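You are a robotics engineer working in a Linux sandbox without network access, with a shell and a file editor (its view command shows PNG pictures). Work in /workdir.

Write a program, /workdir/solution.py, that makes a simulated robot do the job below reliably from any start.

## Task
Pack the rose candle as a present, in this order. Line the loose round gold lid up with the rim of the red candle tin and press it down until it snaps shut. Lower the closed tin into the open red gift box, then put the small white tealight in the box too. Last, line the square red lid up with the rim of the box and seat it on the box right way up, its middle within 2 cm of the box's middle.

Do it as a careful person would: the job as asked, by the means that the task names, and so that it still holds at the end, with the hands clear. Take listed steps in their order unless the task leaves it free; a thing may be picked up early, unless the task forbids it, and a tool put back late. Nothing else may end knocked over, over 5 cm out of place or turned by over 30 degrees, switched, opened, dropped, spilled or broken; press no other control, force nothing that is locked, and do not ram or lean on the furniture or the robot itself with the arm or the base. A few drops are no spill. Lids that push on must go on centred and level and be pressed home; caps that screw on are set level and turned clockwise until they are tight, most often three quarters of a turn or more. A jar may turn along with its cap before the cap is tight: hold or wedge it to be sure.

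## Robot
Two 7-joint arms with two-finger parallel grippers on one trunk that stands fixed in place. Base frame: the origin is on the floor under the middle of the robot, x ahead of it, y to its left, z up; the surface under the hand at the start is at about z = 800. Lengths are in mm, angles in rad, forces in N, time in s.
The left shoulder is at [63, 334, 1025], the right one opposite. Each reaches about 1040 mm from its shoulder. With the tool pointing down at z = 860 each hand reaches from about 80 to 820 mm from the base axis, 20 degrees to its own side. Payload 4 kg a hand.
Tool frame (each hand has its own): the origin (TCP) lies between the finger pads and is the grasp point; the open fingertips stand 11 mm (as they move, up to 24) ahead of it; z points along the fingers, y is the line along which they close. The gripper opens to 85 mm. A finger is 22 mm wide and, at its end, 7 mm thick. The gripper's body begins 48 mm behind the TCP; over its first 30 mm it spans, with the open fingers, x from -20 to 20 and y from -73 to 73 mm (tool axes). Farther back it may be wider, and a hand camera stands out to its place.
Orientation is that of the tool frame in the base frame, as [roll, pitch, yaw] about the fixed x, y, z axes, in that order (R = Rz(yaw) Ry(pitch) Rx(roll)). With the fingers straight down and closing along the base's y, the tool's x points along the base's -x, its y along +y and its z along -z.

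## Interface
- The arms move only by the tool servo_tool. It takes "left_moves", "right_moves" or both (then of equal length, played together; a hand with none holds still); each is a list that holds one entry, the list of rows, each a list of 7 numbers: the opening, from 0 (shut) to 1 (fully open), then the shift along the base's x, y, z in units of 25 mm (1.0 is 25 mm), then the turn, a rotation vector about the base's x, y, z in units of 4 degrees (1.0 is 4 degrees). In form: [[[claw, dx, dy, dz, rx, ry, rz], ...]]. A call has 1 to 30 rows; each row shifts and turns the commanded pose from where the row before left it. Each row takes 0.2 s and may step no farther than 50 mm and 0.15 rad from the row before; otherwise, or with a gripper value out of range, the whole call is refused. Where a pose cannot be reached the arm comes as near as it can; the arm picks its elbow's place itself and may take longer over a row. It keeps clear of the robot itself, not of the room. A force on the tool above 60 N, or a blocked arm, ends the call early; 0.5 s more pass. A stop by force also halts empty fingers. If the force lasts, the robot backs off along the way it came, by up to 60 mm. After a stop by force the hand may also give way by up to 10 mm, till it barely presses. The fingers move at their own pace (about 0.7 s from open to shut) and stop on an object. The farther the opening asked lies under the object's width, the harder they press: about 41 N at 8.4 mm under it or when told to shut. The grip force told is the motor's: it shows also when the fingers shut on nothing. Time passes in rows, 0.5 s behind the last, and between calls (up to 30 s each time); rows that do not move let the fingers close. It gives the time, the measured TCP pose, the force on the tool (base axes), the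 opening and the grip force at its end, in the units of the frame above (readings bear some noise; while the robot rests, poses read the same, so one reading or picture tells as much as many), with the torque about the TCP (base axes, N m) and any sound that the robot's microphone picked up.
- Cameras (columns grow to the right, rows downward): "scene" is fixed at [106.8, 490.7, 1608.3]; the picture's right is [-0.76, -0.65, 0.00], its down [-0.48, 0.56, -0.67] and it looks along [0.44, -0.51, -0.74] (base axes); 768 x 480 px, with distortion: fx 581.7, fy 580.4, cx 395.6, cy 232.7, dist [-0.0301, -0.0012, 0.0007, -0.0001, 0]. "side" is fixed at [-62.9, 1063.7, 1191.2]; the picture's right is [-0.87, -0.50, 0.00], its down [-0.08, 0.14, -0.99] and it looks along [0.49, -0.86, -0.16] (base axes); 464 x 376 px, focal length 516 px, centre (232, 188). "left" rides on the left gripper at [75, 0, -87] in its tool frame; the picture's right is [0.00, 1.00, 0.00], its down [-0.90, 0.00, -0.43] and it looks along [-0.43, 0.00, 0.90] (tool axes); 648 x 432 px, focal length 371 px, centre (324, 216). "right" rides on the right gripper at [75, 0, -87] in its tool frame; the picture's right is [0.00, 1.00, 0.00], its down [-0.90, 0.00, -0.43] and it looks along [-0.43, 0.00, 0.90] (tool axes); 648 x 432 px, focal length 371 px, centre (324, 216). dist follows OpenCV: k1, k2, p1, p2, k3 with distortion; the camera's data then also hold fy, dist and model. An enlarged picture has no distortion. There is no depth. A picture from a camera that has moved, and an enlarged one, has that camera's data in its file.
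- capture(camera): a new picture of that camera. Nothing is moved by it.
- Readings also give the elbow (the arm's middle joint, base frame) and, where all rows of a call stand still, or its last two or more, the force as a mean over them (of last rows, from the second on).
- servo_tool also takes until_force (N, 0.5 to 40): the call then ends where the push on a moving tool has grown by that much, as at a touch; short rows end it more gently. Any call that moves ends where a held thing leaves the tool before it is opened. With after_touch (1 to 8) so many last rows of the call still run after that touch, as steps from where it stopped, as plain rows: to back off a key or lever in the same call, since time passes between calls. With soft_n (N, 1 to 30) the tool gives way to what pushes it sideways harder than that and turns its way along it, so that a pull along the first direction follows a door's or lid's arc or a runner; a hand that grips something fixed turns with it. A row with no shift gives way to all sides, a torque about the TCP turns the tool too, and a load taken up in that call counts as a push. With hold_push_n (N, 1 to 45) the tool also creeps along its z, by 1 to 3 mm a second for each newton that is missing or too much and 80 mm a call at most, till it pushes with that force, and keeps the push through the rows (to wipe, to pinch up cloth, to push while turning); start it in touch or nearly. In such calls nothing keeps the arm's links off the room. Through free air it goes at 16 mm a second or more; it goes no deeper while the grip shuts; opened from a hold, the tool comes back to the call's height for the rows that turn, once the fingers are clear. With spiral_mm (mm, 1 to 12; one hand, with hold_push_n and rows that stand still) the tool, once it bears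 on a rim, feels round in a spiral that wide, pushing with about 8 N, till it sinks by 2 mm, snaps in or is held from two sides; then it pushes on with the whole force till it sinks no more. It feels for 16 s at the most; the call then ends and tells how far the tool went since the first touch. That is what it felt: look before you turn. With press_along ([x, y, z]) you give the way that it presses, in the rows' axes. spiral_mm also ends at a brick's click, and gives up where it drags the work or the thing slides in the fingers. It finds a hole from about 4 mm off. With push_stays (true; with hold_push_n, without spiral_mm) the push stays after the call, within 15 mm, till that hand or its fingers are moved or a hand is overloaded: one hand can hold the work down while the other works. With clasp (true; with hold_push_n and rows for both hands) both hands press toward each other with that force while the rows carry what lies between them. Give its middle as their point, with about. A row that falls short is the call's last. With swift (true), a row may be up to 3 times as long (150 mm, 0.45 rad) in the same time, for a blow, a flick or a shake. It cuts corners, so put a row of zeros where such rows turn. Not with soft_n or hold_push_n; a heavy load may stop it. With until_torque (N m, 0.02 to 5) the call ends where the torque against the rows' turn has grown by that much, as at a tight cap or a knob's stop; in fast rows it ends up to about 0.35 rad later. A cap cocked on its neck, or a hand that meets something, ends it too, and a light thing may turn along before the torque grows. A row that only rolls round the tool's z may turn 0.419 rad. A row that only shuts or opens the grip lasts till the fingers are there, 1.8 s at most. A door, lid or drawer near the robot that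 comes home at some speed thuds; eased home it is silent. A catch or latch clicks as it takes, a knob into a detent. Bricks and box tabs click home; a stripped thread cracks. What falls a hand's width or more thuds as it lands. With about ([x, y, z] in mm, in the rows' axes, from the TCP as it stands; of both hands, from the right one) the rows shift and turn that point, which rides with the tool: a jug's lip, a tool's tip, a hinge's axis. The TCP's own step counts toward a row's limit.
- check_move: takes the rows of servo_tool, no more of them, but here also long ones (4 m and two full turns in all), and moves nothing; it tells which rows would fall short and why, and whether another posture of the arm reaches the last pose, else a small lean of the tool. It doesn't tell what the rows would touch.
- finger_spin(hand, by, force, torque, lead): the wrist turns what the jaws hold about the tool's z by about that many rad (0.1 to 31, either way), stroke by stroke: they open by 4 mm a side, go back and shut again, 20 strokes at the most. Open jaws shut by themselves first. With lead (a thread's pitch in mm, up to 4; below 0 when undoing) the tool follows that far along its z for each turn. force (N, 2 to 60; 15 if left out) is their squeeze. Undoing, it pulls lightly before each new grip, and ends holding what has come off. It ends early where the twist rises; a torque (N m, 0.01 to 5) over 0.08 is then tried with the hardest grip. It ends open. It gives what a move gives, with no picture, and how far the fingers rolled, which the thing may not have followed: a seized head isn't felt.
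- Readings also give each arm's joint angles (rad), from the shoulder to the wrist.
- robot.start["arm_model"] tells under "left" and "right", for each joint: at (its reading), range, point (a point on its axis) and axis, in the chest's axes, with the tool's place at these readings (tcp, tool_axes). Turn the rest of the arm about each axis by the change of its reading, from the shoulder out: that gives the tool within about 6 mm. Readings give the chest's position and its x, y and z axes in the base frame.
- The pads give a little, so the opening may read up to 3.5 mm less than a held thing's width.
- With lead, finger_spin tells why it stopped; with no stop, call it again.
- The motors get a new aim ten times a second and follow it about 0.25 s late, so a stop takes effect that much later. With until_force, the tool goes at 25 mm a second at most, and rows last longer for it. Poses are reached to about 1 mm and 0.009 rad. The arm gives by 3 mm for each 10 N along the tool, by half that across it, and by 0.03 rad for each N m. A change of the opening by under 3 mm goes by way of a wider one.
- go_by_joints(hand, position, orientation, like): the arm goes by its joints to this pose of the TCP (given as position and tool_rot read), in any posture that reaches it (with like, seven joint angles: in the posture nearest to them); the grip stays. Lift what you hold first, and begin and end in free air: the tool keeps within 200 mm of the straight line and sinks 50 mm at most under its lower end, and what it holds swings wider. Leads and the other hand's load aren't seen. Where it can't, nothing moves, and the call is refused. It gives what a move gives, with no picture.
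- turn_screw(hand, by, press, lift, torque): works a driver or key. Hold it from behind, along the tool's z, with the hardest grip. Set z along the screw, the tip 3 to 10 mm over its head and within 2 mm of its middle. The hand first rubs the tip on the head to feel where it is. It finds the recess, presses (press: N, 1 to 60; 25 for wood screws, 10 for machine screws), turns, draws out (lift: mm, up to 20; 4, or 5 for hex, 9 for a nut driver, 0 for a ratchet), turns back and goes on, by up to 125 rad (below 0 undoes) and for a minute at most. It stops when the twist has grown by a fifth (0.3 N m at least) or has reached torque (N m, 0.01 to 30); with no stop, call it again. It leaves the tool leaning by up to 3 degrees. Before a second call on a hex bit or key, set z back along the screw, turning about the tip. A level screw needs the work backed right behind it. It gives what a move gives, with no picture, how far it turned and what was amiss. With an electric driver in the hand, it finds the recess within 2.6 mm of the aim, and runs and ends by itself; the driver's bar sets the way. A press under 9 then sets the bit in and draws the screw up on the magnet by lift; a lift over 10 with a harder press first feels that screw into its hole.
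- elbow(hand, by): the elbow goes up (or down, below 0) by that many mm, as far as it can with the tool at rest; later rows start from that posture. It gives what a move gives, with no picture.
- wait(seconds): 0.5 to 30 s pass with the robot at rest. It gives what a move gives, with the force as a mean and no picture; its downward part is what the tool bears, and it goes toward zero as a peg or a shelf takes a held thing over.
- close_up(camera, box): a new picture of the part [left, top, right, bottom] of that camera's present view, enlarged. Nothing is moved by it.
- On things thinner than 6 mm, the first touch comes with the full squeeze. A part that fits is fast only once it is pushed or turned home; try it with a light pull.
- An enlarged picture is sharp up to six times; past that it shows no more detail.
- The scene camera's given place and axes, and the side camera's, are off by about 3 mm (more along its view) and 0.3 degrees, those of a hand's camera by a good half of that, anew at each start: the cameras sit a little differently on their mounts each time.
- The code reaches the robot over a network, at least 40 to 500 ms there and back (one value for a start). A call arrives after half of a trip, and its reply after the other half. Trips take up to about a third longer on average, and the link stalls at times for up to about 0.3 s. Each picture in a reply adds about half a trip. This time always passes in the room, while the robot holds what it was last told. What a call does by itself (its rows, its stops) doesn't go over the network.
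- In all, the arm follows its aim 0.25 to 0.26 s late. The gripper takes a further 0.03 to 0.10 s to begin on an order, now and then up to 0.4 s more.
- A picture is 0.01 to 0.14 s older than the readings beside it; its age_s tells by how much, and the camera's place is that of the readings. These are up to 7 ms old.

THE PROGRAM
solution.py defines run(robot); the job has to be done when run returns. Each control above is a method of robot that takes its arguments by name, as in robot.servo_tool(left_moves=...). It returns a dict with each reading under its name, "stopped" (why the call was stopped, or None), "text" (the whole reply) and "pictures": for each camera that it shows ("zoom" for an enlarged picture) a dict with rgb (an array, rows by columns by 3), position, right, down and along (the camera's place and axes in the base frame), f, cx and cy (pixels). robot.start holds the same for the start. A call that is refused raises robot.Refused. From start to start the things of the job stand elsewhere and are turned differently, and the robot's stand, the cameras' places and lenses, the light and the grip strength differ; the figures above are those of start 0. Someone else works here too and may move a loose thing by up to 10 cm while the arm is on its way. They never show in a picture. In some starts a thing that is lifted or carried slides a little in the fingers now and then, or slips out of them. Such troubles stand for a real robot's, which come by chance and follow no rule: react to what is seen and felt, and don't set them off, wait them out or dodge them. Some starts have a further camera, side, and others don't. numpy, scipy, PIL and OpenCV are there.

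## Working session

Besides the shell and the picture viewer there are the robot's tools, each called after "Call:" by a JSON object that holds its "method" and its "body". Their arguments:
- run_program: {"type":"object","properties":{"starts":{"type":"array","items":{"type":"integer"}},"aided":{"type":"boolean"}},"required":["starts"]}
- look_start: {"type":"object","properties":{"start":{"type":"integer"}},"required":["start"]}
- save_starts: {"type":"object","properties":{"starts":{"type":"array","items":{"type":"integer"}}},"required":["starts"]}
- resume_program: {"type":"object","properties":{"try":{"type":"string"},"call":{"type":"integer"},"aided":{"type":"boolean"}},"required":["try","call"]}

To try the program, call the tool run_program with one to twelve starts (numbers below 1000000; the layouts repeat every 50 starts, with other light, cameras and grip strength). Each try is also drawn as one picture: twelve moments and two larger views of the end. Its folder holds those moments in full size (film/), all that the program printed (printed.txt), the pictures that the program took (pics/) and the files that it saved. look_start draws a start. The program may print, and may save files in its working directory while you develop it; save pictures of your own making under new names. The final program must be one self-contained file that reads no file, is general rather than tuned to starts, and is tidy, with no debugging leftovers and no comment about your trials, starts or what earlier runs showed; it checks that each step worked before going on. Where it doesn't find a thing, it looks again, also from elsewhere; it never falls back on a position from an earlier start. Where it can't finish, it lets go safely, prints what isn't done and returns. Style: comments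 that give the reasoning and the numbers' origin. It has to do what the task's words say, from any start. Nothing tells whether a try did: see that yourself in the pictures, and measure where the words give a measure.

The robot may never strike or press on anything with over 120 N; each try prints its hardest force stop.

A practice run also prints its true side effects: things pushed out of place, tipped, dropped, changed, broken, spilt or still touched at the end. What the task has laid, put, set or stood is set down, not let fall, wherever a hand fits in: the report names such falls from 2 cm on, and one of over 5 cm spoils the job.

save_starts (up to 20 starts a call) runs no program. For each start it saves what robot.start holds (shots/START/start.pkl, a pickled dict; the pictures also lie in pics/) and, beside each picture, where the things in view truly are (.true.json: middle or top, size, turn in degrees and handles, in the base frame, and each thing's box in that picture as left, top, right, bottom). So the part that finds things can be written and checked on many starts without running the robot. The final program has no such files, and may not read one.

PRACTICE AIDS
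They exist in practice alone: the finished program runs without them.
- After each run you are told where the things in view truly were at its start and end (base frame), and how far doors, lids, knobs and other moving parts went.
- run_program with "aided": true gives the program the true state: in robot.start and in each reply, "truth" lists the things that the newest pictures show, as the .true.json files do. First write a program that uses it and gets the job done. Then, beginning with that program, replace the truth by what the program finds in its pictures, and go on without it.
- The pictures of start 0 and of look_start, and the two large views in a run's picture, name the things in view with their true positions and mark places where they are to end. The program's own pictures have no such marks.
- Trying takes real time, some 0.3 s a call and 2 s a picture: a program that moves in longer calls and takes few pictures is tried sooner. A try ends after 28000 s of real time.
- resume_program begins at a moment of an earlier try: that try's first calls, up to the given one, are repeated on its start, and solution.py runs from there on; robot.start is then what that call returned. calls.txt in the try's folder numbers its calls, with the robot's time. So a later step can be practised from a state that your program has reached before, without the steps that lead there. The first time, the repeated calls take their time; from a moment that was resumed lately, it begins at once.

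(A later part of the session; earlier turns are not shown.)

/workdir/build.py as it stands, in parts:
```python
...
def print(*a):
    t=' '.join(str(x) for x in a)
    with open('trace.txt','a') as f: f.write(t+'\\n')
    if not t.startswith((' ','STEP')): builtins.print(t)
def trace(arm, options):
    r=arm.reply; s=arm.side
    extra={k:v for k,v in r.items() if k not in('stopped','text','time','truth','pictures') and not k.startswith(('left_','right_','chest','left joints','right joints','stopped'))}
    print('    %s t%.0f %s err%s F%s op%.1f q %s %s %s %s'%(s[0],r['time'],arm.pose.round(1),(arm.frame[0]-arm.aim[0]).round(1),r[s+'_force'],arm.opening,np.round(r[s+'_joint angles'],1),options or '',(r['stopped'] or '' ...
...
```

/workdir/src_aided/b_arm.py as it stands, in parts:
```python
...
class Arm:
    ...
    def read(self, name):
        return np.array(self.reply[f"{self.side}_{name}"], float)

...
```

Call:
{"method": "run_program", "body": {"starts": [0,1,2,4,5,6,7,8,9,10,12,13]}}

```text
start 0: the program ran to its end; ended at 457 s after 206 calls; force stops 0; side effects: none; picture: runs/015_start0/film.png
truly, at the start (base frame, mm): rose tin candle middle [622.0, 230.0, 823.0], turned 35.0 degrees; gift box middle [649.0, 79.0, 848.0], turned -79.0 degrees; tealight middle [417.0, 158.0, 808.0], turned -175.0 degrees; box lid middle [502.0, -234.0, 826.0], turned -173.0 degrees; glass storage jar middle [678.0, 130.0, 1442.0], turned -90.0 degrees; jar candle middle [678.0, 310.0, 1405.0], turned -90.0 degrees; vanilla tin candle middle [510.0, 230.0, 823.0], turned -90.0 degrees; tin lid middle [440.0, 330.0, 805.0], turned -90.0 degrees
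truly, at the end (base frame, mm): rose tin candle middle [668.0, 92.0, 827.0], turned 160.0 degrees; gift box middle [656.0, 74.0, 848.0], turned -80.0 degrees; tealight middle [667.0, 90.0, 862.0], turned -177.0 degrees; box lid middle [656.0, 74.0, 897.0], turned 10.0 degrees; taper candle middle [469.0, 590.0, 809.0], turned 5.0 degrees; tin lid middle [550.0, 430.0, 844.0], turned -90.0 degrees; taper candle middle [529.0, 590.0, 809.0], turned 5.0 degrees; sage tin candle middle [550.0, 430.0, 823.0], turned -90.0 degrees
truly, parts that move: top sideboard drawer slides from 0 (shut) to 308 (open) mm: 0 at the start, 0 to 0 on the way, 0 at the end; middle sideboard drawer slides from 0 (shut) to 308 (open) mm: 0 at the start, 0 to 0 on the way, 0 at the end
UNWOUND left [ 0.192 -0.075  0.826  1.663  0.059  1.532  2.461] [-0.534 -0.033  0.154  1.646  0.01   1.531  2.52 ] None
Setback: the fingers shut to 0 mm, which is not the tealight's width.
UNWOUND left [ 1.133 -0.527  1.148  1.684  0.476  1.681 -1.295] [-0.138 -0.056  0.515  1.674  0.03   1.515 -0.658] None
Setback: the box is not where it was.
SEATED [-0.9 -0.9  0.3] [-0.6  0.8] -0.4
The present is packed.

start 1: the program ran to its end; ended at 264 s after 130 calls; force stops 0; side effects: none; picture: runs/015_start1/film.png
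truly, at the start (base frame, mm): rose tin candle middle [775.0, 295.0, 823.0], turned 127.0 degrees; gift box middle [525.0, -40.0, 848.0], turned 4.0 degrees; tealight middle [458.0, 90.0, 808.0], turned 91.0 degrees; box lid middle [690.0, -306.0, 826.0], turned 156.0 degrees; tin lid middle [490.0, 230.0, 805.0], turned -90.0 degrees; vanilla tin candle middle [560.0, 130.0, 823.0], turned -90.0 degrees; tin lid middle [600.0, 330.0, 844.0], turned -90.0 degrees; jar candle middle [728.0, 210.0, 1405.0], turned -90.0 degrees; sage tin candle middle [600.0, 330.0, 823.0], turned -90.0 degrees; pillar candle middle [728.0, 390.0, 1419.0], turned -90.0 degrees
truly, at the end (base frame, mm): rose tin candle middle [542.0, -27.0, 827.0], turned 147.0 degrees; gift box middle [528.0, -43.0, 848.0], turned 4.0 degrees; tealight middle [543.0, -27.0, 862.0], turned -110.0 degrees; box lid middle [528.0, -43.0, 897.0], turned -176.0 degrees; taper candle middle [519.0, 490.0, 809.0], turned 5.0 degrees; taper candle middle [579.0, 490.0, 809.0], turned 5.0 degrees
truly, parts that move: top sideboard drawer slides from 0 (shut) to 308 (open) mm: 0 at the start, 0 to 0 on the way, 0 at the end; middle sideboard drawer slides from 0 (shut) to 308 (open) mm: 0 at the start, 0 to 0 on the way, 0 at the end
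SEATED [-1.6 -0.5 -0.7] [-0.   0.8] -1.2
UNWOUND left [ 0.182 -0.08   0.808  1.67   0.063  1.524 -1.216] [-0.478 -0.04   0.201  1.656  0.014  1.522 -1.161] None
UNWOUND right [ 0.431 -0.14   0.991  1.693  0.115  1.518  0.817] [-0.457 -0.054  0.227  1.677  0.009  1.513  0.949] None
The present is packed.

start 2: the program ran to its end; ended at 272 s after 131 calls; force stops 0; side effects: none; picture: runs/015_start2/film.png
truly, at the start (base frame, mm): rose tin candle middle [653.0, 137.0, 823.0], turned -78.0 degrees; gift box middle [618.0, -130.0, 848.0], turned 72.0 degrees; tealight middle [616.0, 26.0, 808.0], turned -35.0 degrees; box lid middle [492.0, -304.0, 826.0], turned -1.0 degrees; vanilla tin candle middle [510.0, 130.0, 823.0], turned -90.0 degrees; tin lid middle [440.0, 230.0, 805.0], turned -90.0 degrees; tin lid middle [550.0, 330.0, 844.0], turned -90.0 degrees; sage tin candle middle [550.0, 330.0, 823.0], turned -90.0 degrees; glass storage jar middle [678.0, 30.0, 1442.0], turned -90.0 degrees
truly, at the end (base frame, mm): rose tin candle middle [636.0, -147.0, 827.0], turned -71.0 degrees; gift box middle [625.0, -127.0, 848.0], turned 72.0 degrees; tealight middle [636.0, -148.0, 862.0], turned -29.0 degrees; box lid middle [625.0, -126.0, 897.0], turned 162.0 degrees; taper candle middle [469.0, 490.0, 809.0], turned 5.0 degrees; taper candle middle [529.0, 490.0, 809.0], turned 5.0 degrees; tin lid middle [550.0, 330.0, 844.0], turned -90.0 degrees; sage tin candle middle [550.0, 330.0, 823.0], turned -90.0 degrees
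truly, parts that move: top sideboard drawer slides from 0 (shut) to 308 (open) mm: 0 at the start, 0 to 0 on the way, 0 at the end
SEATED [-1.3  0.5  0.3] [ 0.2 -0.1] 0.3
The present is packed.

start 4: the program ran to its end; ended at 262 s after 128 calls; force stops 0; side effects: none; picture: runs/015_start4/film.png
truly, at the start (base frame, mm): rose tin candle middle [661.0, 105.0, 823.0], turned -144.0 degrees; gift box middle [468.0, -43.0, 848.0], turned -137.0 degrees; tealight middle [608.0, 202.0, 808.0], turned 12.0 degrees; box lid middle [540.0, -233.0, 826.0], turned -1.0 degrees; jar candle middle [678.0, 260.0, 1405.0], turned -90.0 degrees; glass storage jar middle [678.0, 80.0, 1442.0], turned -90.0 degrees; vanilla tin candle middle [510.0, 180.0, 823.0], turned -90.0 degrees; tin lid middle [440.0, 280.0, 805.0], turned -90.0 degrees
truly, at the end (base frame, mm): rose tin candle middle [483.0, -45.0, 827.0], turned -157.0 degrees; gift box middle [474.0, -43.0, 848.0], turned -137.0 degrees; tealight middle [482.0, -44.0, 862.0], turned -10.0 degrees; box lid middle [475.0, -44.0, 897.0], turned 43.0 degrees; taper candle middle [469.0, 540.0, 809.0], turned 5.0 degrees; taper candle middle [529.0, 540.0, 809.0], turned 5.0 degrees; tin lid middle [550.0, 380.0, 844.0], turned -90.0 degrees; sage tin candle middle [550.0, 380.0, 823.0], turned -90.0 degrees
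truly, parts that move: right sideboard door turns from 0 (shut) to 108 (open) degrees: 0 at the start, 0 to 0 on the way, 0 at the end
UNWOUND left [ 0.213 -0.094  0.829  1.689  0.075  1.517  2.442] [-0.469 -0.051  0.213  1.679  0.016  1.51   2.515] None
SEATED [-0.6 -0.8  0.5] [-0.4  0.1] 0.5
The present is packed.

start 5: the program ran to its end; ended at 296 s after 129 calls; force stops 0; side effects: none; picture: runs/015_start5/film.png
truly, at the start (base frame, mm): rose tin candle middle [770.0, 353.0, 823.0], turned -116.0 degrees; gift box middle [679.0, 87.0, 848.0], turned 176.0 degrees; tealight middle [538.0, 117.0, 808.0], turned 27.0 degrees; box lid middle [532.0, -168.0, 826.0], turned 146.0 degrees; tin lid middle [490.0, 330.0, 805.0], turned -90.0 degrees; tin lid middle [600.0, 430.0, 844.0], turned -90.0 degrees; vanilla tin candle middle [560.0, 230.0, 823.0], turned -90.0 degrees; sage tin candle middle [600.0, 430.0, 823.0], turned -90.0 degrees; taper candle middle [519.0, 590.0, 809.0], turned 5.0 degrees; taper candle middle [579.0, 590.0, 809.0], turned 5.0 degrees
truly, at the end (base frame, mm): rose tin candle middle [701.0, 103.0, 827.0], turned -115.0 degrees; gift box middle [684.0, 90.0, 848.0], turned 177.0 degrees; tealight middle [700.0, 102.0, 862.0], turned 18.0 degrees; box lid middle [685.0, 90.0, 897.0], turned 177.0 degrees; taper candle middle [519.0, 590.0, 809.0], turned 5.0 degrees; tin lid middle [600.0, 430.0, 844.0], turned -90.0 degrees; taper candle middle [579.0, 590.0, 809.0], turned 5.0 degrees; sage tin candle middle [600.0, 430.0, 823.0], turned -90.0 degrees
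truly, parts that move: right sideboard door turns from 0 (shut) to 108 (open) degrees: 0 at the start, 0 to 0 on the way, 0 at the end
SEATED [ 0.6 -0.8 -0. ] [0.2 0.7] -0.4
The present is packed.

start 6: the program ran to its end; ended at 314 s after 126 calls; force stops 0; side effects: none; picture: runs/015_start6/film.png
truly, at the start (base frame, mm): rose tin candle middle [418.0, 188.0, 823.0], turned 178.0 degrees; gift box middle [658.0, 12.0, 848.0], turned 20.0 degrees; tealight middle [406.0, -61.0, 808.0], turned -69.0 degrees; box lid middle [631.0, -201.0, 826.0], turned 81.0 degrees; vanilla tin candle middle [510.0, 180.0, 823.0], turned -90.0 degrees; tin lid middle [440.0, 280.0, 805.0], turned -90.0 degrees; tin lid middle [550.0, 380.0, 844.0], turned -90.0 degrees; jar candle middle [678.0, 260.0, 1405.0], turned -90.0 degrees; sage tin candle middle [550.0, 380.0, 823.0], turned -90.0 degrees; glass storage jar middle [678.0, 80.0, 1442.0], turned -90.0 degrees; pillar candle middle [678.0, 440.0, 1419.0], turned -90.0 degrees
truly, at the end (base frame, mm): rose tin candle middle [677.0, 3.0, 827.0], turned -65.0 degrees; gift box middle [662.0, 10.0, 848.0], turned 20.0 degrees; tealight middle [674.0, 3.0, 862.0], turned -45.0 degrees; box lid middle [662.0, 10.0, 897.0], turned 20.0 degrees; taper candle middle [469.0, 540.0, 809.0], turned 5.0 degrees; taper candle middle [529.0, 540.0, 809.0], turned 5.0 degrees; tin lid middle [550.0, 380.0, 844.0], turned -90.0 degrees; sage tin candle middle [550.0, 380.0, 823.0], turned -90.0 degrees
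truly, parts that move: top sideboard drawer slides from 0 (shut) to 308 (open) mm: 0 at the start, 0 to 0 on the way, 0 at the end; right sideboard door turns from 0 (shut) to 108 (open) degrees: 0 at the start, 0 to 0 on the way, 0 at the end
SEATED [1.5 0.7 0.8] [-0.3 -0.2] -0.1
The present is packed.

start 7: the program ran to its end; ended at 265 s after 131 calls; force stops 0; side effects: none; picture: runs/015_start7/film.png
truly, at the start (base frame, mm): rose tin candle middle [742.0, 313.0, 823.0], turned -5.0 degrees; gift box middle [566.0, 76.0, 848.0], turned -120.0 degrees; tealight middle [618.0, 207.0, 808.0], turned 86.0 degrees; box lid middle [543.0, -231.0, 826.0], turned -134.0 degrees; tin lid middle [550.0, 430.0, 844.0], turned -90.0 degrees; sage tin candle middle [550.0, 430.0, 823.0], turned -90.0 degrees; tin lid middle [440.0, 330.0, 805.0], turned -90.0 degrees; vanilla tin candle middle [510.0, 230.0, 823.0], turned -90.0 degrees; taper candle middle [469.0, 590.0, 809.0], turned 5.0 degrees; taper candle middle [529.0, 590.0, 809.0], turned 5.0 degrees
truly, at the end (base frame, mm): rose tin candle middle [592.0, 82.0, 827.0], turned -11.0 degrees; gift box middle [570.0, 77.0, 848.0], turned -121.0 degrees; tealight middle [593.0, 83.0, 862.0], turned 168.0 degrees; box lid middle [571.0, 78.0, 897.0], turned -31.0 degrees; taper candle middle [469.0, 590.0, 809.0], turned 5.0 degrees; tin lid middle [550.0, 430.0, 844.0], turned -90.0 degrees; taper candle middle [529.0, 590.0, 809.0], turned 5.0 degrees; sage tin candle middle [550.0, 430.0, 823.0], turned -90.0 degrees
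truly, parts that move: top sideboard drawer slides from 0 (shut) to 308 (open) mm: 0 at the start, 0 to 0 on the way, 0 at the end
UNWOUND left [ 0.192 -0.091  0.813  1.689  0.065  1.513 -2.525] [-0.536 -0.047  0.15   1.674  0.007  1.511 -2.456] None
SEATED [ 1.2 -0.8  0.2] [-0.2 -0.1] -0.5
The present is packed.

start 8: the program ran to its end; ended at 1829 s after 326 calls; force stops 0; side effects: gift box was pushed out of place; picture: runs/015_start8/film.png
truly, at the start (base frame, mm): rose tin candle middle [720.0, 224.0, 823.0], turned -175.0 degrees; gift box middle [641.0, -8.0, 848.0], turned -155.0 degrees; tealight middle [569.0, 272.0, 808.0], turned -137.0 degrees; box lid middle [645.0, -193.0, 826.0], turned -83.0 degrees; tin lid middle [490.0, 280.0, 805.0], turned -90.0 degrees; vanilla tin candle middle [560.0, 180.0, 823.0], turned -90.0 degrees; tin lid middle [600.0, 380.0, 844.0], turned -90.0 degrees; sage tin candle middle [600.0, 380.0, 823.0], turned -90.0 degrees
truly, at the end (base frame, mm): rose tin candle middle [709.0, 81.0, 827.0], turned -178.0 degrees; gift box middle [696.0, 87.0, 848.0], turned -155.0 degrees; tealight middle [709.0, 81.0, 862.0], turned -135.0 degrees; box lid middle [660.0, 202.0, 868.0], turned -164.0 degrees; taper candle middle [519.0, 540.0, 809.0], turned 5.0 degrees; taper candle middle [579.0, 540.0, 809.0], turned 5.0 degrees; tin lid middle [600.0, 380.0, 844.0], turned -90.0 degrees
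truly, parts that move: top sideboard drawer slides from 0 (shut) to 308 (open) mm: 0 at the start, 0 to 0 on the way, 0 at the end; middle sideboard drawer slides from 0 (shut) to 308 (open) mm: 0 at the start, 0 to 0 on the way, 0 at the end
', 'box lid'] [712.        -12.4505395 800.       ]
LOOK AGAIN ['box', 'box lid'] [712.        -12.4505395 800.       ]
LOOK AGAIN ['box lid'] [772.        127.5494605 800.       ]
UNWOUND left [ 0.384 -0.119  0.965  1.681  0.093  1.532 -1.255] [-0.408 -0.052  0.269  1.665  0.009  1.527 -1.157] None
Setback: the box lid has not been found.
LOOK AGAIN ['box lid'] [650.         87.5494605 800.       ]
LOOK AGAIN ['box lid'] [790.         87.5494605 800.       ]
LOOK AGAIN ['box lid'] [710.        -12.4505395 800.       ]
LOOK AGAIN ['box lid'] [630.         427.10088604 800.        ]
Setback: the box lid has not been found.
LOOK AGAIN ['box lid'] [652.          86.66165065 800.        ]
LOOK AGAIN ['box lid'] [772.         126.66165065 800.        ]
UNWOUND left [ 0.454 -0.134  1.012  1.672  0.113  1.541  0.56 ] [-0.44  -0.051  0.237  1.656  0.012  1.531  0.686] None
LOOK AGAIN ['box lid'] [712.         -13.33834935 800.        ]
LOOK AGAIN ['box lid'] [652.         107.29660353 800.        ]
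Setback: the box lid has not been found.
LOOK AGAIN ['box lid'] [652.          87.20957287 800.        ]
LOOK AGAIN ['box lid'] [772.         127.20957287 800.        ]
LOOK AGAIN ['box lid'] [712.         -12.79042713 800.        ]
LOOK AGAIN ['box lid'] [652.         107.10857877 800.        ]
Setback: the box lid has not been found.
LOOK AGAIN ['box lid'] [650.          86.58973338 800.        ]
LOOK AGAIN ['box lid'] [790.          86.58973338 800.        ]
UNWOUND left [ 0.478 -0.145  1.025  1.693  0.124  1.524  0.531] [-0.415 -0.056  0.257  1.679  0.017  1.511  0.665] None
LOOK AGAIN ['box lid'] [710.         -13.41026662 800.        ]
LOOK AGAIN ['box lid'] [630.         427.17209441 800.        ]
Setback: the box lid has not been found.
LOOK AGAIN ['box lid'] [650.          85.76883282 800.        ]
LOOK AGAIN ['box lid'] [790.          85.76883282 800.        ]
LOOK AGAIN ['box lid'] [790.          85.76883282 800.        ]
LOOK AGAIN ['box lid'] [730.           5.76883282 800.        ]
Setback: the box lid has not been found.
LOOK AGAIN ['box lid'] [652.          86.21903308 800.        ]
LOOK AGAIN ['box lid'] [772.         126.21903308 800.        ]
UNWOUND left [ 0.356 -0.12   0.939  1.677  0.091  1.538  0.569] [-0.585 -0.049  0.106  1.655  0.     1.536  0.684] None
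LOOK AGAIN ['box lid'] [712.         -13.78096692 800.        ]
LOOK AGAIN ['box lid'] [772.         126.21903308 800.        ]
Setback: the box lid has not been found.
Not done: put lid on box

start 9: the program ran to its end; ended at 301 s after 130 calls; force stops 0; side effects: none; picture: runs/015_start9/film.png
truly, at the start (base frame, mm): rose tin candle middle [758.0, 312.0, 823.0], turned 0.0 degrees; gift box middle [644.0, 48.0, 848.0], turned -5.0 degrees; tealight middle [502.0, -58.0, 808.0], turned 180.0 degrees; box lid middle [659.0, -170.0, 826.0], turned -101.0 degrees; tin lid middle [540.0, 280.0, 805.0], turned -90.0 degrees; vanilla tin candle middle [610.0, 180.0, 823.0], turned -90.0 degrees
truly, at the end (base frame, mm): rose tin candle middle [654.0, 56.0, 827.0], turned 8.0 degrees; gift box middle [648.0, 50.0, 848.0], turned -5.0 degrees; tealight middle [655.0, 56.0, 862.0], turned 119.0 degrees; box lid middle [648.0, 51.0, 897.0], turned 175.0 degrees; taper candle middle [569.0, 540.0, 809.0], turned 5.0 degrees
truly, parts that move: top sideboard drawer slides from 0 (shut) to 308 (open) mm: 0 at the start, 0 to 0 on the way, 0 at the end; right sideboard door turns from 0 (shut) to 108 (open) degrees: 0 at the start, 0 to 0 on the way, 0 at the end
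SEATED [1.5 1.1 0.8] [0.  0.9] -0.2
UNWOUND right [ 0.553 -0.136  1.108  1.672  0.12   1.538  0.555] [-0.424 -0.035  0.262  1.651  0.009  1.534  0.695] None
The present is packed.

start 10: the program ran to its end; ended at 292 s after 129 calls; force stops 0; side effects: none; picture: runs/015_start10/film.png
truly, at the start (base frame, mm): rose tin candle middle [707.0, 342.0, 823.0], turned -99.0 degrees; gift box middle [579.0, -52.0, 848.0], turned -7.0 degrees; tealight middle [428.0, -86.0, 808.0], turned 137.0 degrees; box lid middle [619.0, -298.0, 826.0], turned -47.0 degrees; vanilla tin candle middle [510.0, 130.0, 823.0], turned -90.0 degrees; taper candle middle [469.0, 490.0, 809.0], turned 5.0 degrees; glass storage jar middle [678.0, 30.0, 1442.0], turned -90.0 degrees; tin lid middle [440.0, 230.0, 805.0], turned -90.0 degrees; taper candle middle [529.0, 490.0, 809.0], turned 5.0 degrees
truly, at the end (base frame, mm): rose tin candle middle [601.0, -35.0, 827.0], turned -101.0 degrees; gift box middle [583.0, -48.0, 848.0], turned -7.0 degrees; tealight middle [601.0, -36.0, 862.0], turned 45.0 degrees; box lid middle [583.0, -47.0, 897.0], turned -7.0 degrees; taper candle middle [469.0, 490.0, 809.0], turned 5.0 degrees; taper candle middle [529.0, 490.0, 809.0], turned 5.0 degrees; tin lid middle [550.0, 330.0, 844.0], turned -90.0 degrees; sage tin candle middle [550.0, 330.0, 823.0], turned -90.0 degrees
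truly, parts that move: top sideboard drawer slides from 0 (shut) to 308 (open) mm: 0 at the start, 0 to 0 on the way, 0 at the end; middle sideboard drawer slides from 0 (shut) to 308 (open) mm: 0 at the start, 0 to 0 on the way, 0 at the end; right sideboard door turns from 0 (shut) to 108 (open) degrees: 0 at the start, 0 to 0 on the way, 0 at the end
SEATED [ 1.1 -0.3 -0.1] [-0.1  0.8] -0.4
The present is packed.

start 12: the program ran to its end; ended at 557 s after 180 calls; force stops 0; side effects: none; picture: runs/015_start12/film.png
truly, at the start (base frame, mm): rose tin candle middle [757.0, 327.0, 823.0], turned 108.0 degrees; gift box middle [626.0, -103.0, 848.0], turned 162.0 degrees; tealight middle [754.0, 52.0, 808.0], turned 148.0 degrees; box lid middle [694.0, -311.0, 826.0], turned 42.0 degrees; vanilla tin candle middle [610.0, 130.0, 823.0], turned -90.0 degrees
truly, at the end (base frame, mm): rose tin candle middle [640.0, -116.0, 827.0], turned 104.0 degrees; gift box middle [632.0, -101.0, 848.0], turned 162.0 degrees; tealight middle [639.0, -114.0, 862.0], turned 136.0 degrees; box lid middle [631.0, -101.0, 897.0], turned -18.0 degrees; taper candle middle [569.0, 490.0, 809.0], turned 5.0 degrees
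UNWOUND left [ 0.239 -0.093  0.857  1.676  0.072  1.529  2.447] [-0.567 -0.04   0.12   1.656  0.009  1.529  2.527] None
LOOK AGAIN ['white tin'] [ 700.         -149.81008081  800.        ]
LOOK AGAIN ['white tin'] [ 580.         -129.82086981  800.        ]
LOOK AGAIN ['white tin'] [700.         349.95445994 800.        ]
LOOK AGAIN ['white tin'] [ 760.        -370.0470047  800.       ]
Setback: the closed tin slipped out of the fingers.
LOOK AGAIN ['white tin'] [ 700.         -150.41543612  800.        ]
LOOK AGAIN ['white tin'] [ 580.         -130.32262548  800.        ]
LOOK AGAIN ['white tin'] [780.         269.44999577 800.        ]
LOOK AGAIN ['white tin'] [ 760.         -370.54859835  800.        ]
SEATED [ 0.2  0.2 -0. ] [0.3 0.6] -0.1
The present is packed.

start 13: the program ran to its end; ended at 269 s after 124 calls; force stops 0; side effects: none; picture: runs/015_start13/film.png
truly, at the start (base frame, mm): rose tin candle middle [783.0, 163.0, 823.0], turned 162.0 degrees; gift box middle [633.0, -4.0, 848.0], turned -160.0 degrees; tealight middle [540.0, 207.0, 808.0], turned -97.0 degrees; box lid middle [668.0, -193.0, 826.0], turned 10.0 degrees; tin lid middle [540.0, 330.0, 805.0], turned -90.0 degrees; vanilla tin candle middle [610.0, 230.0, 823.0], turned -90.0 degrees; tin lid middle [650.0, 430.0, 844.0], turned -90.0 degrees; sage tin candle middle [650.0, 430.0, 823.0], turned -90.0 degrees
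truly, at the end (base frame, mm): rose tin candle middle [652.0, -14.0, 827.0], turned 145.0 degrees; gift box middle [636.0, -6.0, 848.0], turned -159.0 degrees; tealight middle [652.0, -13.0, 862.0], turned -161.0 degrees; box lid middle [637.0, -7.0, 897.0], turned 20.0 degrees; taper candle middle [569.0, 590.0, 809.0], turned 5.0 degrees
truly, parts that move: top sideboard drawer slides from 0 (shut) to 308 (open) mm: 0 at the start, 0 to 0 on the way, 0 at the end; middle sideboard drawer slides from 0 (shut) to 308 (open) mm: 0 at the start, 0 to 0 on the way, 0 at the end
SEATED [ 0.6 -0.6  1. ] [-0.5 -0.2] -0.4
The present is packed.
```

```bash
cd /workdir && cat > tr.py <<'E'
import sys,re
t=open(f'runs/{sys.argv[1]}/trace.txt').read()
t=re.sub(r'np\.float64\(([^)]*)\)',r'\1',t); t=t.replace('array(','').replace(', [0., 0.]))','').replace('])',']')
t=re.sub(r'\[ +','[',t); t=re.sub(r'(?<=\S)  +',' ',t)
L=t.split('\n'); a,b=int(sys.argv[2]),int(sys.argv[3])
for i,l in list(enumerate(L))[a:b]:
    if len(sys.argv)>4 or not l.startswith('    '): print(i,l[:175])
E
grep -n -E 'STEP|Setback' runs/015_start8/trace.txt | head -8; python3 tr.py 015_start8 0 330 | sed -n '/put_lid_on_box/,$p' | head -50
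```

```text
31:STEP close_tin
72:STEP put_tin_in_box
106:STEP put_tealight_in_box
122:Setback: the fingers shut to 0 mm, which is not the tealight's width.
146:STEP put_tealight_in_box
178:STEP put_lid_on_box
201:Setback: the box is not where it was.
204:Setback: the box lid slipped out of the fingers.
177 STEP put_lid_on_box
178   plan box lid right 0.37 [645. -202. 859. -75. -24.] [634. -12. 930. -147. -24.]
182   view 26 right
183   locate box lid ([643.9, -193. , 800. ], 97.0 merit 1.15 old ('1.15', [0.78, 0.56, 0.83]) moved 1.6 
186   view 27 right
187   locate box lid ([644.5, -192.6, 800. ], 97.0 merit 0.81 old ('0.81', [0.51, 0.48, 0.59]) moved 0.7 
196   view 28 left
197   view 29 right
198   in hand box lid foot change [-13.3 1.4 1.1] lean -8.9 twist -8.0 tilt [-6.4 6.3] sharp 0.54 suits 0.75
199   locate box ([683.1, 81.6, 800. ], 24.6 merit 0.41 old ('0.01', [0.12, 0.11, 0.8 ]) moved 98.7 NOT SURE
200 Setback: the box is not where it was.
203 Setback: the box lid slipped out of the fingers.
207 UNWOUND right [0.553 -0.168 1.068 1.703 0.152 1.517 1.288] [-0.377 -0.061 0.29 1.691 0.023 1.501 1.454] None
211   view 30 left
212   wall 850.0 54.2
214   view 31 left
215   wall 850.0 116.3
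218   view 32 right
219   wall 850.0 178.8
221   view 33 right
222   wall 852.0 216.0
224   locate box ([697.5, 85.4, 800. ], 24.1 merit 0.56 old ('0.00', [0.03, 0.07, 5.11]) moved 108.9 NOT SURE
225   locate box lid ([678.7, 201.5, 800. ], 38.3 merit 0.08 old None moved None NOT SURE
226   locate white tin ([560.5, 179.8, 800. ], 0.0 merit 0.72 old ('0.72', [0.64, 0.37, 4.67]) moved 0.4 
227   locate green tin ([600.8, 380. , 800. ], 0.0 merit 0.79 old ('0.79', [0.85, 0.36, 3.63]) moved 0.3 
228   locate box ([697.5, 85.4, 800. ], 24.1 merit 0.56 old ('0.00', [0.03, 0.07, 5.11]) moved 108.9 NOT SURE
229   locate box lid ([678.7, 201.5, 800. ], 38.3 merit 0.08 old None moved None NOT SURE
230 LOOK AGAIN ['box', 'box lid'] [652. 407.5494605 800. ]
232   view 34 left
234   locate box ([697.5, 85.4, 800. ], 24.1 merit 0.56 old None moved None NOT SURE
235   locate box lid ([682.1, 126.4, 800. ], 21.4 merit 0.09 old None moved None NOT SURE
236   locate white tin ([560.5, 179.8, 800. ], 0.0 merit 0.65 old ('0.65', [0.55, 0.37, 5.15]) moved 0.0 
237   locate green tin ([600.4, 379.7, 800. ], 0.0 merit 0.76 old ('0.76', [0.76, 0.36, 4.83]) moved 0.5 
238   locate box ([697.5, 85.4, 800. ], 24.1 merit 0.56 old None moved None NOT SURE
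239   locate box lid ([682.1, 126.4, 800. ], 21.4 merit 0.09 old None moved None NOT SURE
240 LOOK AGAIN ['box', 'box lid'] [712. -12.4505395 800. ]
242   view 35 right
244   locate box ([696.1, 87. , 800. ], 24.6 merit 0.56 old None moved None NOT SURE
245   locate box lid ([621.4, 163.7, 828.1], 128.0, [-4., -4.]) merit 0.05 old None moved None NOT SURE
246   locate white tin ([559.9, 180.6, 800. ], 0.0 merit 0.64 old ('0.64', [0.53, 0.36, 6.28]) moved 1.1 
247   locate green tin ([600.4, 379.9, 800. ], 0.0 merit 0.76 old ('0.76', [0.76, 0.36, 4.83]) moved 0.2 
248   locate box ([696.1, 87. , 800. ], 24.6 merit 0.56 old None moved None NOT SURE
249   locate box lid ([686.7, 95.9, 800. ], 40.1 merit 0.08 old None moved None NOT SURE
250 LOOK AGAIN ['box', 'box lid'] [712. -12.4505395 800. ]
252   view 36 right
254   locate box ([696.1, 87.3, 800. ], 24.8 merit 0.58 old None moved None 
255   locate box lid ([653.7, 210.5, 887.9], 15.4, [13., 4.]) merit 0.16 old None moved None NOT SURE
256   locate white tin ([559.9, 181. , 800. ], 0.0 merit 0.66 old ('0.66', [0.53, 0.37, 7.39]) moved 0.3 
257   locate green tin ([600.4, 379.9, 800. ], 0.0 merit 0.76 old ('0.76', [0.76, 0.36, 4.83]) moved 0.0 
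258   locate box lid ([653.7, 210.5, 887.9], 15.4, [13., 4.]) merit 0.16 old None moved None NOT SURE
```

View /workdir/runs/015_start8/film.png

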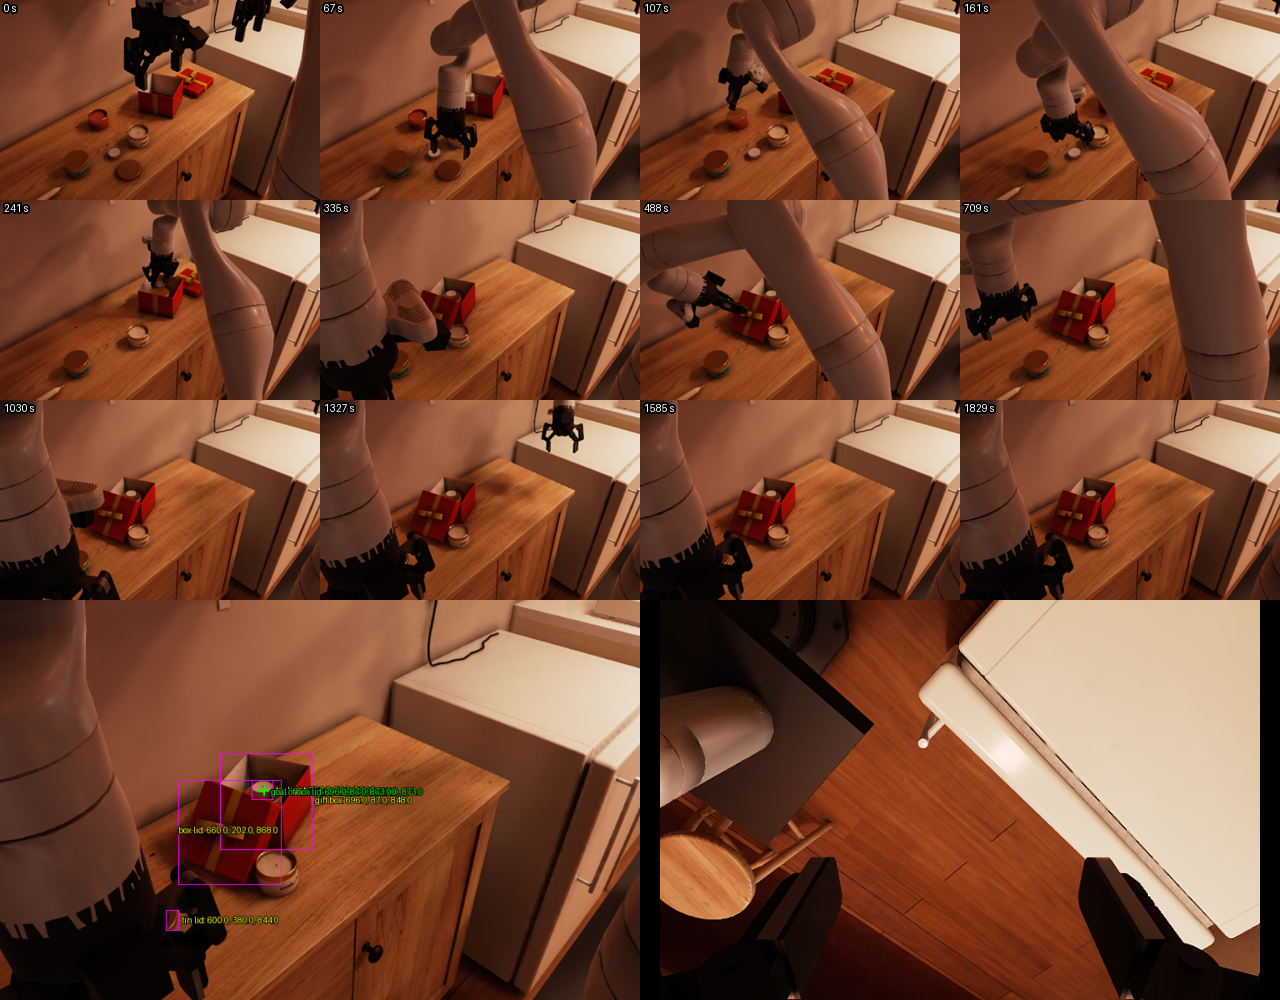

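```bash
cd /workdir && python3 tr.py 015_start8 105 123 v | cut -c1-150; echo; python3 tr.py 015_start8 178 205 v | cut -c1-190; echo; grep -n Setback runs/015_start0/trace.txt; cat mont.py
```

```text
105 STEP put_tealight_in_box
106   plan tealight left 0.19 [567. 273. 827. 120. -10.] [651. -13. 879. 160. -10.]
107     l t157 [651.2 -13.7 931.8 160.1 -17. ] err[-0.3 -1. 0.1] F[-0.7, 0.6, -0.8] op85.2 q [0.6 0.8 -0. 1.1 0.1 1. -0.2] 
108     l t161 [562.9 278.8 876. 120. -10.3] err[-0.2 -0.9 -0.1] F[0.2, 0.3, 0.7] op85.2 q [-0.2 0.6 -0.3 1.7 0.1 0.8 1. ] 
109   view 15 left
110   locate tealight ([569.5, 271.2, 800. ], 0.0 merit 1.20 old ('1.20', [0.85, 0.53, 1. ]) moved 1.4 
111     l t164 [562.6 278.7 876. 120.2 -10.2] err[-0.5 -1. -0.1] F[0.0, 0.8, 0.2] op56.5 q [-0.2 0.6 -0.3 1.7 0.1 0.8 0.9] 
112     l t165 [567. 272.2 855.8 120.2 -10.2] err[-1. -1.6 0.3] F[0.1, 0.5, 0.1] op56.5 q [-0.2 0.6 -0.3 1.7 0.1 0.8 0.9] 
113   view 16 left
114   locate tealight ([569.1, 271.3, 800. ], 0.0 merit 1.20 old ('1.20', [0.85, 0.49, 1. ]) moved 0.4 
115     l t167 [567. 272.3 855.8 120.2 -10.2] err[-0.6 -1.6 0.3] F[-0.4, 0.9, 0.9] op56.5 q [-0.2 0.6 -0.3 1.7 0.1 0.8 0.9] 
116     l t168 [567.7 274.6 854.8 119.6 -9.7] err[-0.5 -0.9 -0.4] F[-0.1, 0.3, -0.7] op56.5 q [-0.2 0.7 -0.3 1.7 0.1 0.8 0.9] 
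117     l t170 [568.1 274. 826.4 119.6 -9.7] err[0.5 0.1 -0.6] F[0.0, -0.2, -0.7] op56.5 q [-0.2 0.7 -0.3 1.7 0.1 0.7 0.9] {'until_force': 4.0} 
118     l t171 [567.9 274.3 826.6 120.1 -10.2] err[0.8 0.5 -1. ] F[0.3, 0.2, 0.4] op56.5 q [-0.2 0.7 -0.3 1.7 0.1 0.7 0.9] 
119     l t173 [567.9 274.3 826.6 120.1 -10.2] err[0.3 0.4 -0.4] F[-0.5, 0.4, -0.5] op0.2 q [-0.2 0.7 -0.3 1.7 0.1 0.7 0.9] 
120     l t176 [567.9 274.3 826.6 120.1 -10.2] err[0.3 0.4 -0.4] F[-0.4, -0.6, -0.4] op55.8 q [-0.2 0.7 -0.3 1.7 0.1 0.7 0.9] 
121 Setback: the fingers shut to 0 mm, which is not the tealight's width.
122     l t177 [567.7 275. 872.8 120.1 -10.2] err[0.1 1.1 0.8] F[-0.1, 0.0, 0.1] op55.8 q [-0.2 0.6 -0.3 1.6 0.1 0.8 0.9] 

178   plan box lid right 0.37 [645. -202. 859. -75. -24.] [634. -12. 930. -147. -24.]
179     l t254 [288.6 520.3 1120.8 165. 0.1] err[-1.4 0.3 0.8] F[-1.0, 0.0, -0.7] op50.5 q [-0.2 -0.1 0.4 1.7 0. 1.5 0.9] 
180     r t256 [289.6 -518.8 1122. -74.9 -0.1] err[-0.4 1.2 2. ] F[-0.1, -0.1, -0.2] op85.0 q [-0.1 -0.1 0.5 1.7 0. 1.5 2.5] 
181     r t259 [608.5 -237.9 908.2 -74.7 -23.9] err[0.5 1. 0.5] F[1.1, 1.0, 0.2] op85.0 q [0.1 0.8 0.2 1.2 -0.6 1.4 2.1] 
182   view 26 right
183   locate box lid ([643.9, -193. , 800. ], 97.0 merit 1.15 old ('1.15', [0.78, 0.56, 0.83]) moved 1.6 
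184     r t262 [608.2 -238.6 908.3 -74.7 -24. ] err[0.2 0.3 0.6] F[-0.1, -0.3, 0.2] op40.4 q [0.1 0.8 0.2 1.2 -0.6 1.4 2.1] 
185     r t263 [646.6 -199.6 894.6 -74.6 -24. ] err[0.6 1.3 1.8] F[0.0, 0.1, 0.4] op40.4 q [0.1 0.9 0.2 1.1 -0.6 1.4 2. ] 
186   view 27 right
187   locate box lid ([644.5, -192.6, 800. ], 97.0 merit 0.81 old ('0.81', [0.51, 0.48, 0.59]) moved 0.7 
188     r t265 [647.3 -199.4 893.9 -74.6 -24. ] err[0.7 1.1 1.1] F[0.4, 0.3, 0.8] op40.4 q [0.1 0.9 0.2 1. -0.6 1.4 2. ] 
189     r t266 [647.1 -200.7 892.8 -75.2 -24. ] err[1.1 0.8 1.2] F[-0.4, -0.7, -0.3] op40.4 q [0.1 0.9 0.2 1.1 -0.6 1.4 2. ] 
190     r t268 [645.4 -200.4 860.3 -75.2 -24. ] err[-1.2 0.1 1. ] F[0.3, -0.1, -0.3] op40.4 q [0.1 0.9 0.2 1.1 -0.6 1.3 2.1] {'until_force': 4.0} 
191     r t269 [646.6 -200.6 859.2 -75.2 -24.3] err[-1.3 -0.1 1. ] F[0.3, -0.3, -0.3] op40.4 q [0.1 0.9 0.2 1.1 -0.6 1.3 2.1] 
192     r t272 [646.6 -200.5 859.3 -75.2 -24.3] err[-0. -0. 0.] F[-1.0, -0.5, 0.6] op18.2 q [0.1 0.9 0.2 1.1 -0.6 1.3 2.1] 
193     r t273 [645.7 -200.8 883.5 -75.2 -24.2] err[-0.9 -0.3 -0.8] F[-0.5, -0.2, -0.3] op18.2 q [0.1 0.9 0.2 1.1 -0.6 1.4 2.1] 
194     l t278 [527.3 188.9 1084.8 299.6 45. ] err[-0.5 0.3 0.1] F[0.0, -0.6, -0.1] op50.5 q [0.2 0.2 0.4 1.8 -1. 1.1 -1.4] 
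195     r t284 [634.7 -11.2 978.8 -147.4 -24.2] err[0.4 0.9 0.5] F[0.1, -0.2, 0.2] op15.9 q [0.8 0.6 0.6 1.4 -0.6 0.9 0.5] 
196   view 28 left
197   view 29 right
198   in hand box lid foot change [-13.3 1.4 1.1] lean -8.9 twist -8.0 tilt [-6.4 6.3] sharp 0.54 suits 0.75
199   locate box ([683.1, 81.6, 800. ], 24.6 merit 0.41 old ('0.01', [0.12, 0.11, 0.8 ]) moved 98.7 NOT SURE
200 Setback: the box is not where it was.
201     l t292 [288.5 521.5 1121.3 300. 0.1] err[-1.5 1.5 1.3] F[-0.2, -0.3, 1.3] op50.5 q [-0.1 -0.1 0.6 1.7 0. 1.5 -1.4] 
202     r t297 [687.7 192. 962.5 -141.5 -31.3] err[-14.9 -52.6 72. ] F[-2.0, -0.1, 1.1] op0.1 q [0.9 1. 0.6 0.8 -0.6 1. 0.2] stopped in row 13 (right hand): the held thing left th
203 Setback: the box lid slipped out of the fingers.
204     r t297 [687.4 190.8 960.3 -141.7 -31. ] err[-0.3 -1.2 -4.7] F[-0.2, 0.3, 0.0] op0.1 q [0.9 1. 0.6 0.8 -0.6 1. 0.2] 

124:Setback: the fingers shut to 0 mm, which is not the tealight's width.
225:Setback: the box is not where it was.
import sys
from PIL import Image, ImageDraw
def mont(files,out,cols=3,w=648,h=432,label=True):
    rows=(len(files)+cols-1)//cols
    W=Image.new('RGB',(w*cols,h*rows))
    for i,f in enumerate(files):
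        im=Image.open(f).convert('RGB'); s=min(w/im.width,h/im.height); im=im.resize((int(im.width*s),int(im.height*s)),Image.LANCZOS)
        if label: ImageDraw.Draw(im).text((3,3),'/'.join(f.split('/')[-3:]).replace('/pics',''),fill=(0,255,255))
        W.paste(im,((i%cols)*w,(i//cols)*h))
    W.save(out)
if __name__=='__main__':
    import os
    mont(sys.argv[2:],sys.argv[1],cols=int(os.environ.get('C',3)),w=int(os.environ.get('W',648)),h=int(os.environ.get('H',432)))
```

```bash
cd /workdir && python3 tr.py 015_start0 108 150 v | cut -c1-150 | grep -v -E '^[0-9]+ +(view|wall)' | head -34; python3 tr.py 015_start0 195 250 | cut -c1-150| grep -v -E '^[0-9]+ +(view|wall)'; ls runs/015_start8/pics | head -40 | tr '\n' ' '; python3 tr.py 015_start8 122 147 | grep tealight
```

```text
108   plan tealight left 0.22 [415. 152. 828. 250. -17.] [658. 93. 880. 236. -17.]
109     l t156 [658.5 92.4 930.9 236.4 -24.1] err[-0.7 -1.5 -1.1] F[0.3, -0.1, -0.3] op85.3 q [0.9 1. 0.8 1. -0.2 1.3 -1.3] 
110     l t160 [411.9 141.4 872.4 250. -16.9] err[1.1 0.4 -2. ] F[-0.4, 0.8, -0.9] op85.3 q [1.3 0.6 0.9 1.9 -0.3 0.9 -1.5] 
112   locate tealight ([416.9, 158.1, 800. ], 0.0 merit 1.19 old ('1.19', [0.83, 0.58, 1. ]) moved 0.6 
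113     l t162 [412.4 141.5 872.3 249.9 -17. ] err[1.6 0.5 -2.1] F[-0.2, -0.1, -0.2] op56.3 q [1.3 0.6 0.9 1.9 -0.3 0.9 -1.5] 
114     l t163 [415.1 152.8 854.7 249.9 -17. ] err[0. -0.2 -1.5] F[0.2, -0.1, -0.4] op56.3 q [1.3 0.7 0.9 1.9 -0.3 0.8 -1.5] 
116   locate tealight ([417. , 157.7, 800. ], 0.0 merit 1.16 old ('1.16', [0.79, 0.53, 1. ]) moved 0.4 
117     l t165 [415.8 152. 855. 249.9 -17. ] err[0.6 -0.6 -1.2] F[0.2, -0.3, 0.0] op56.3 q [1.3 0.7 0.9 1.9 -0.3 0.8 -1.5] 
118     l t166 [415.1 152.3 856.4 249.9 -17. ] err[0.5 -1. -0.9] F[-0.2, -0.6, 0.0] op56.3 q [1.3 0.7 0.9 1.9 -0.3 0.8 -1.5] 
119     l t168 [414.2 152.6 828.3 249.9 -17. ] err[-1. -0. 0.6] F[-0.2, -0.6, 0.2] op56.3 q [1.2 0.7 0.9 1.9 -0.3 0.8 -1.5] {'until_force': 4.0} 
120     l t169 [414.9 153. 827.4 249.9 -17. ] err[-1.3 0.3 0.4] F[0.0, -0.3, -0.4] op56.3 q [1.2 0.7 0.8 2. -0.3 0.8 -1.5] 
121     l t172 [415.4 152.5 827.3 249.9 -17. ] err[0.2 -0.1 -0.4] F[-0.1, -0.6, -0.8] op0.1 q [1.2 0.7 0.8 1.9 -0.3 0.8 -1.5] 
122     l t174 [415.4 152.5 827.3 249.9 -17. ] err[0.2 -0.1 -0.4] F[0.2, 0.3, 0.1] op55.7 q [1.2 0.7 0.8 1.9 -0.3 0.8 -1.5] 
123 Setback: the fingers shut to 0 mm, which is not the tealight's width.
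124     l t176 [415.2 153.6 873.1 249.9 -17. ] err[0. 1. 0.4] F[0.2, -0.1, 0.5] op55.7 q [1.3 0.6 0.9 1.9 -0.3 0.9 -1.5] 
125     r t177 [291.3 -520.5 1121. -75.1 0.1] err[1.3 -0.5 1. ] F[-0.1, 0.3, -0.1] op85.3 q [-0.5 -0. 0.2 1.7 0. 1.5 2.5] 
126     l t180 [292.3 518.7 1118.5 255.1 0.2] err[2.3 -1.3 -1.5] F[0.2, 0.0, 0.9] op55.7 q [1.1 -0.5 1.1 1.7 0.5 1.7 -1.3] 
127 UNWOUND left [1.133 -0.527 1.148 1.684 0.476 1.681 -1.295] [-0.138 -0.056 0.515 1.674 0.03 1.515 -0.658] None
128     l t187 [292.5 518.6 1118.6 254.9 0.3] err[0.1 0. 0. ] F[-0.6, 0.5, -1.0] op85.2 q [-0.1 -0. 0.5 1.7 0. 1.5 -0.7] 
129     l t194 [382.1 382.5 1194. 50.6 14.2] err[1. -1. 1.4] F[-0.1, -0.4, -0.2] op85.2 q [0.2 -0.1 0.2 1.5 0.2 1.6 2.2] 
130     l t195 [390.6 370.2 1201.3 30.4 15.4] err[0.6 0.2 1.3] F[0.3, 1.1, 0.0] op85.2 q [0.2 -0.1 0.2 1.5 0.2 1.5 2.6] 
133     l t198 [389.5 130.4 1202.4 0.3 15.3] err[-0.5 0.4 2.4] F[-0.6, -0.7, 0.0] op85.2 q [0.5 0. -0.2 1.4 0.2 1.5 2.5] 
136     l t201 [292.6 522. 1119.3 75.5 0.5] err[2.6 2. -0.7] F[0.2, -0.6, 0.1] op85.2 q [-0.1 -0.1 0.6 1.7 0. 1.5 2.5] 
137     r t205 [389.9 -82.2 1201.4 -0. 15.1] err[-0.1 -2.2 1.4] F[0.8, -0.2, -0.1] op85.3 q [0.3 0.1 -0.6 1.3 0.3 1.6 2.3] 
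140     r t207 [388.8 -262.6 1201.3 -10.1 15.1] err[-1.2 -2.6 1.3] F[-0.6, -0.4, 0.0] op85.3 q [-0.1 -0.1 -0.3 1.5 0.1 1.5 2.7] 
143     r t210 [289.7 -521.6 1120.2 -74.8 0. ] err[-0.3 -1.6 0.2] F[-0.9, 0.4, 0.8] op85.3 q [-0.5 -0. 0.2 1.7 0. 1.5 2.5] 
144   locate box ([649.3, 78.3, 800. ], 10.5 merit 0.81 old ('0.81', [0.53, 0.43, 5.5 ]) moved 0.5 
145   locate box lid ([501.1, -234.3, 800. ], 7.1 merit 1.22 old ('1.22', [0.88, 0.49, 4.12]) moved 0.2 
146   locate white tin ([509.9, 229. , 800. ], 0.0 merit 0.72 old ('0.71', [0.64, 0.37, 4.66]) moved 0.7 
147   locate green tin ([549.5, 430.5, 800. ], 0.0 merit 0.83 old ('0.83', [0.85, 0.37, 3.29]) moved 0.0 
148   locate tealight ([433.4, 212.3, 800. ], 0.0 merit 1.15 old ('0.00', [0.01, 0.08, 2. ]) moved 57.0 
149 STEP put_tealight_in_box
204   in hand box lid foot change [1.7 -0.1 -0.3] lean 0.2 twist 0.3 tilt [-0.4 -0.1] sharp 0.50 suits 0.71
205   locate box ([648.3, 80.4, 800. ], 10.7 merit 0.69 old ('0.68', [0.5 , 0.39, 1. ]) moved 2.2 
210   hook: met True low side under rim 11.1 of 10.2
215   hook: sunk 26.3 moved [4.4 -3.3 -26.3]
220   locate box lid ([652.1, 76.9, 870.7], 10.5 merit 1.14 old ('1.14', [0.77, 0.53, 1.96]) moved 0.6 
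223   locate box ([650.7, 79.5, 800. ], 11.0 merit 0.46 old ('0.46', [0.58, 0.29, 0.71]) moved 2.6 NOT SURE
224 Setback: the box is not where it was.
244   locate box ([652.4, 77. , 800. ], 10.5 merit 0.79 old ('0.76', [0.74, 0.36, 2.53]) moved 5.4 
245   locate box lid ([654. , 76.6, 868.2], 10.5, [-0., 1.]) merit 0.96 old ('0.96', [0.67, 0.45, 5.53]) moved 3.1 
246   locate white tin ([510.4, 229.5, 800. ], 0.0 merit 0.76 old ('0.76', [0.63, 0.39, 4.66]) moved 0.7 
247   locate green tin ([549.3, 430.6, 800. ], 0.0 merit 0.88 old ('0.88', [0.83, 0.39, 3.29]) moved 0.3 
248 STEP put_lid_on_box
249   plan box lid left 0.95 [646. 74. 927. 18. 24.] [645. 74. 930. 19. 24.]
000_left.json 000_left.png 000_right.json 000_right.png 000_scene.json 000_scene.png 000_side.json 000_side.png 008_left.json 008_left.png 010_left.json 010_left.png 014_right.json 014_right.png 017_right.json 017_right.png 022_left.json 022_left.png 026_left.json 026_left.png 036_left.json 036_left.png 049_left.json 049_left.png 061_left.json 061_left.png 064_left.json 064_left.png 074_left.json 074_left.png 086_left.json 086_left.png 087_left.json 087_left.png 091_left.json 091_left.png 094_left.json 094_left.png 108_left.json 108_left.png 144   locate tealight ([656.4, 264.5, 800. ], 0.0 merit 1.19 old ('0.00', [0.01, 0.06, 3. ]) moved 87.5 
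145 STEP put_tealight_in_box
146   plan tealight left 0.2 [654. 265. 827. 160. -10.] [650. -12. 879. 160. -10.]
```

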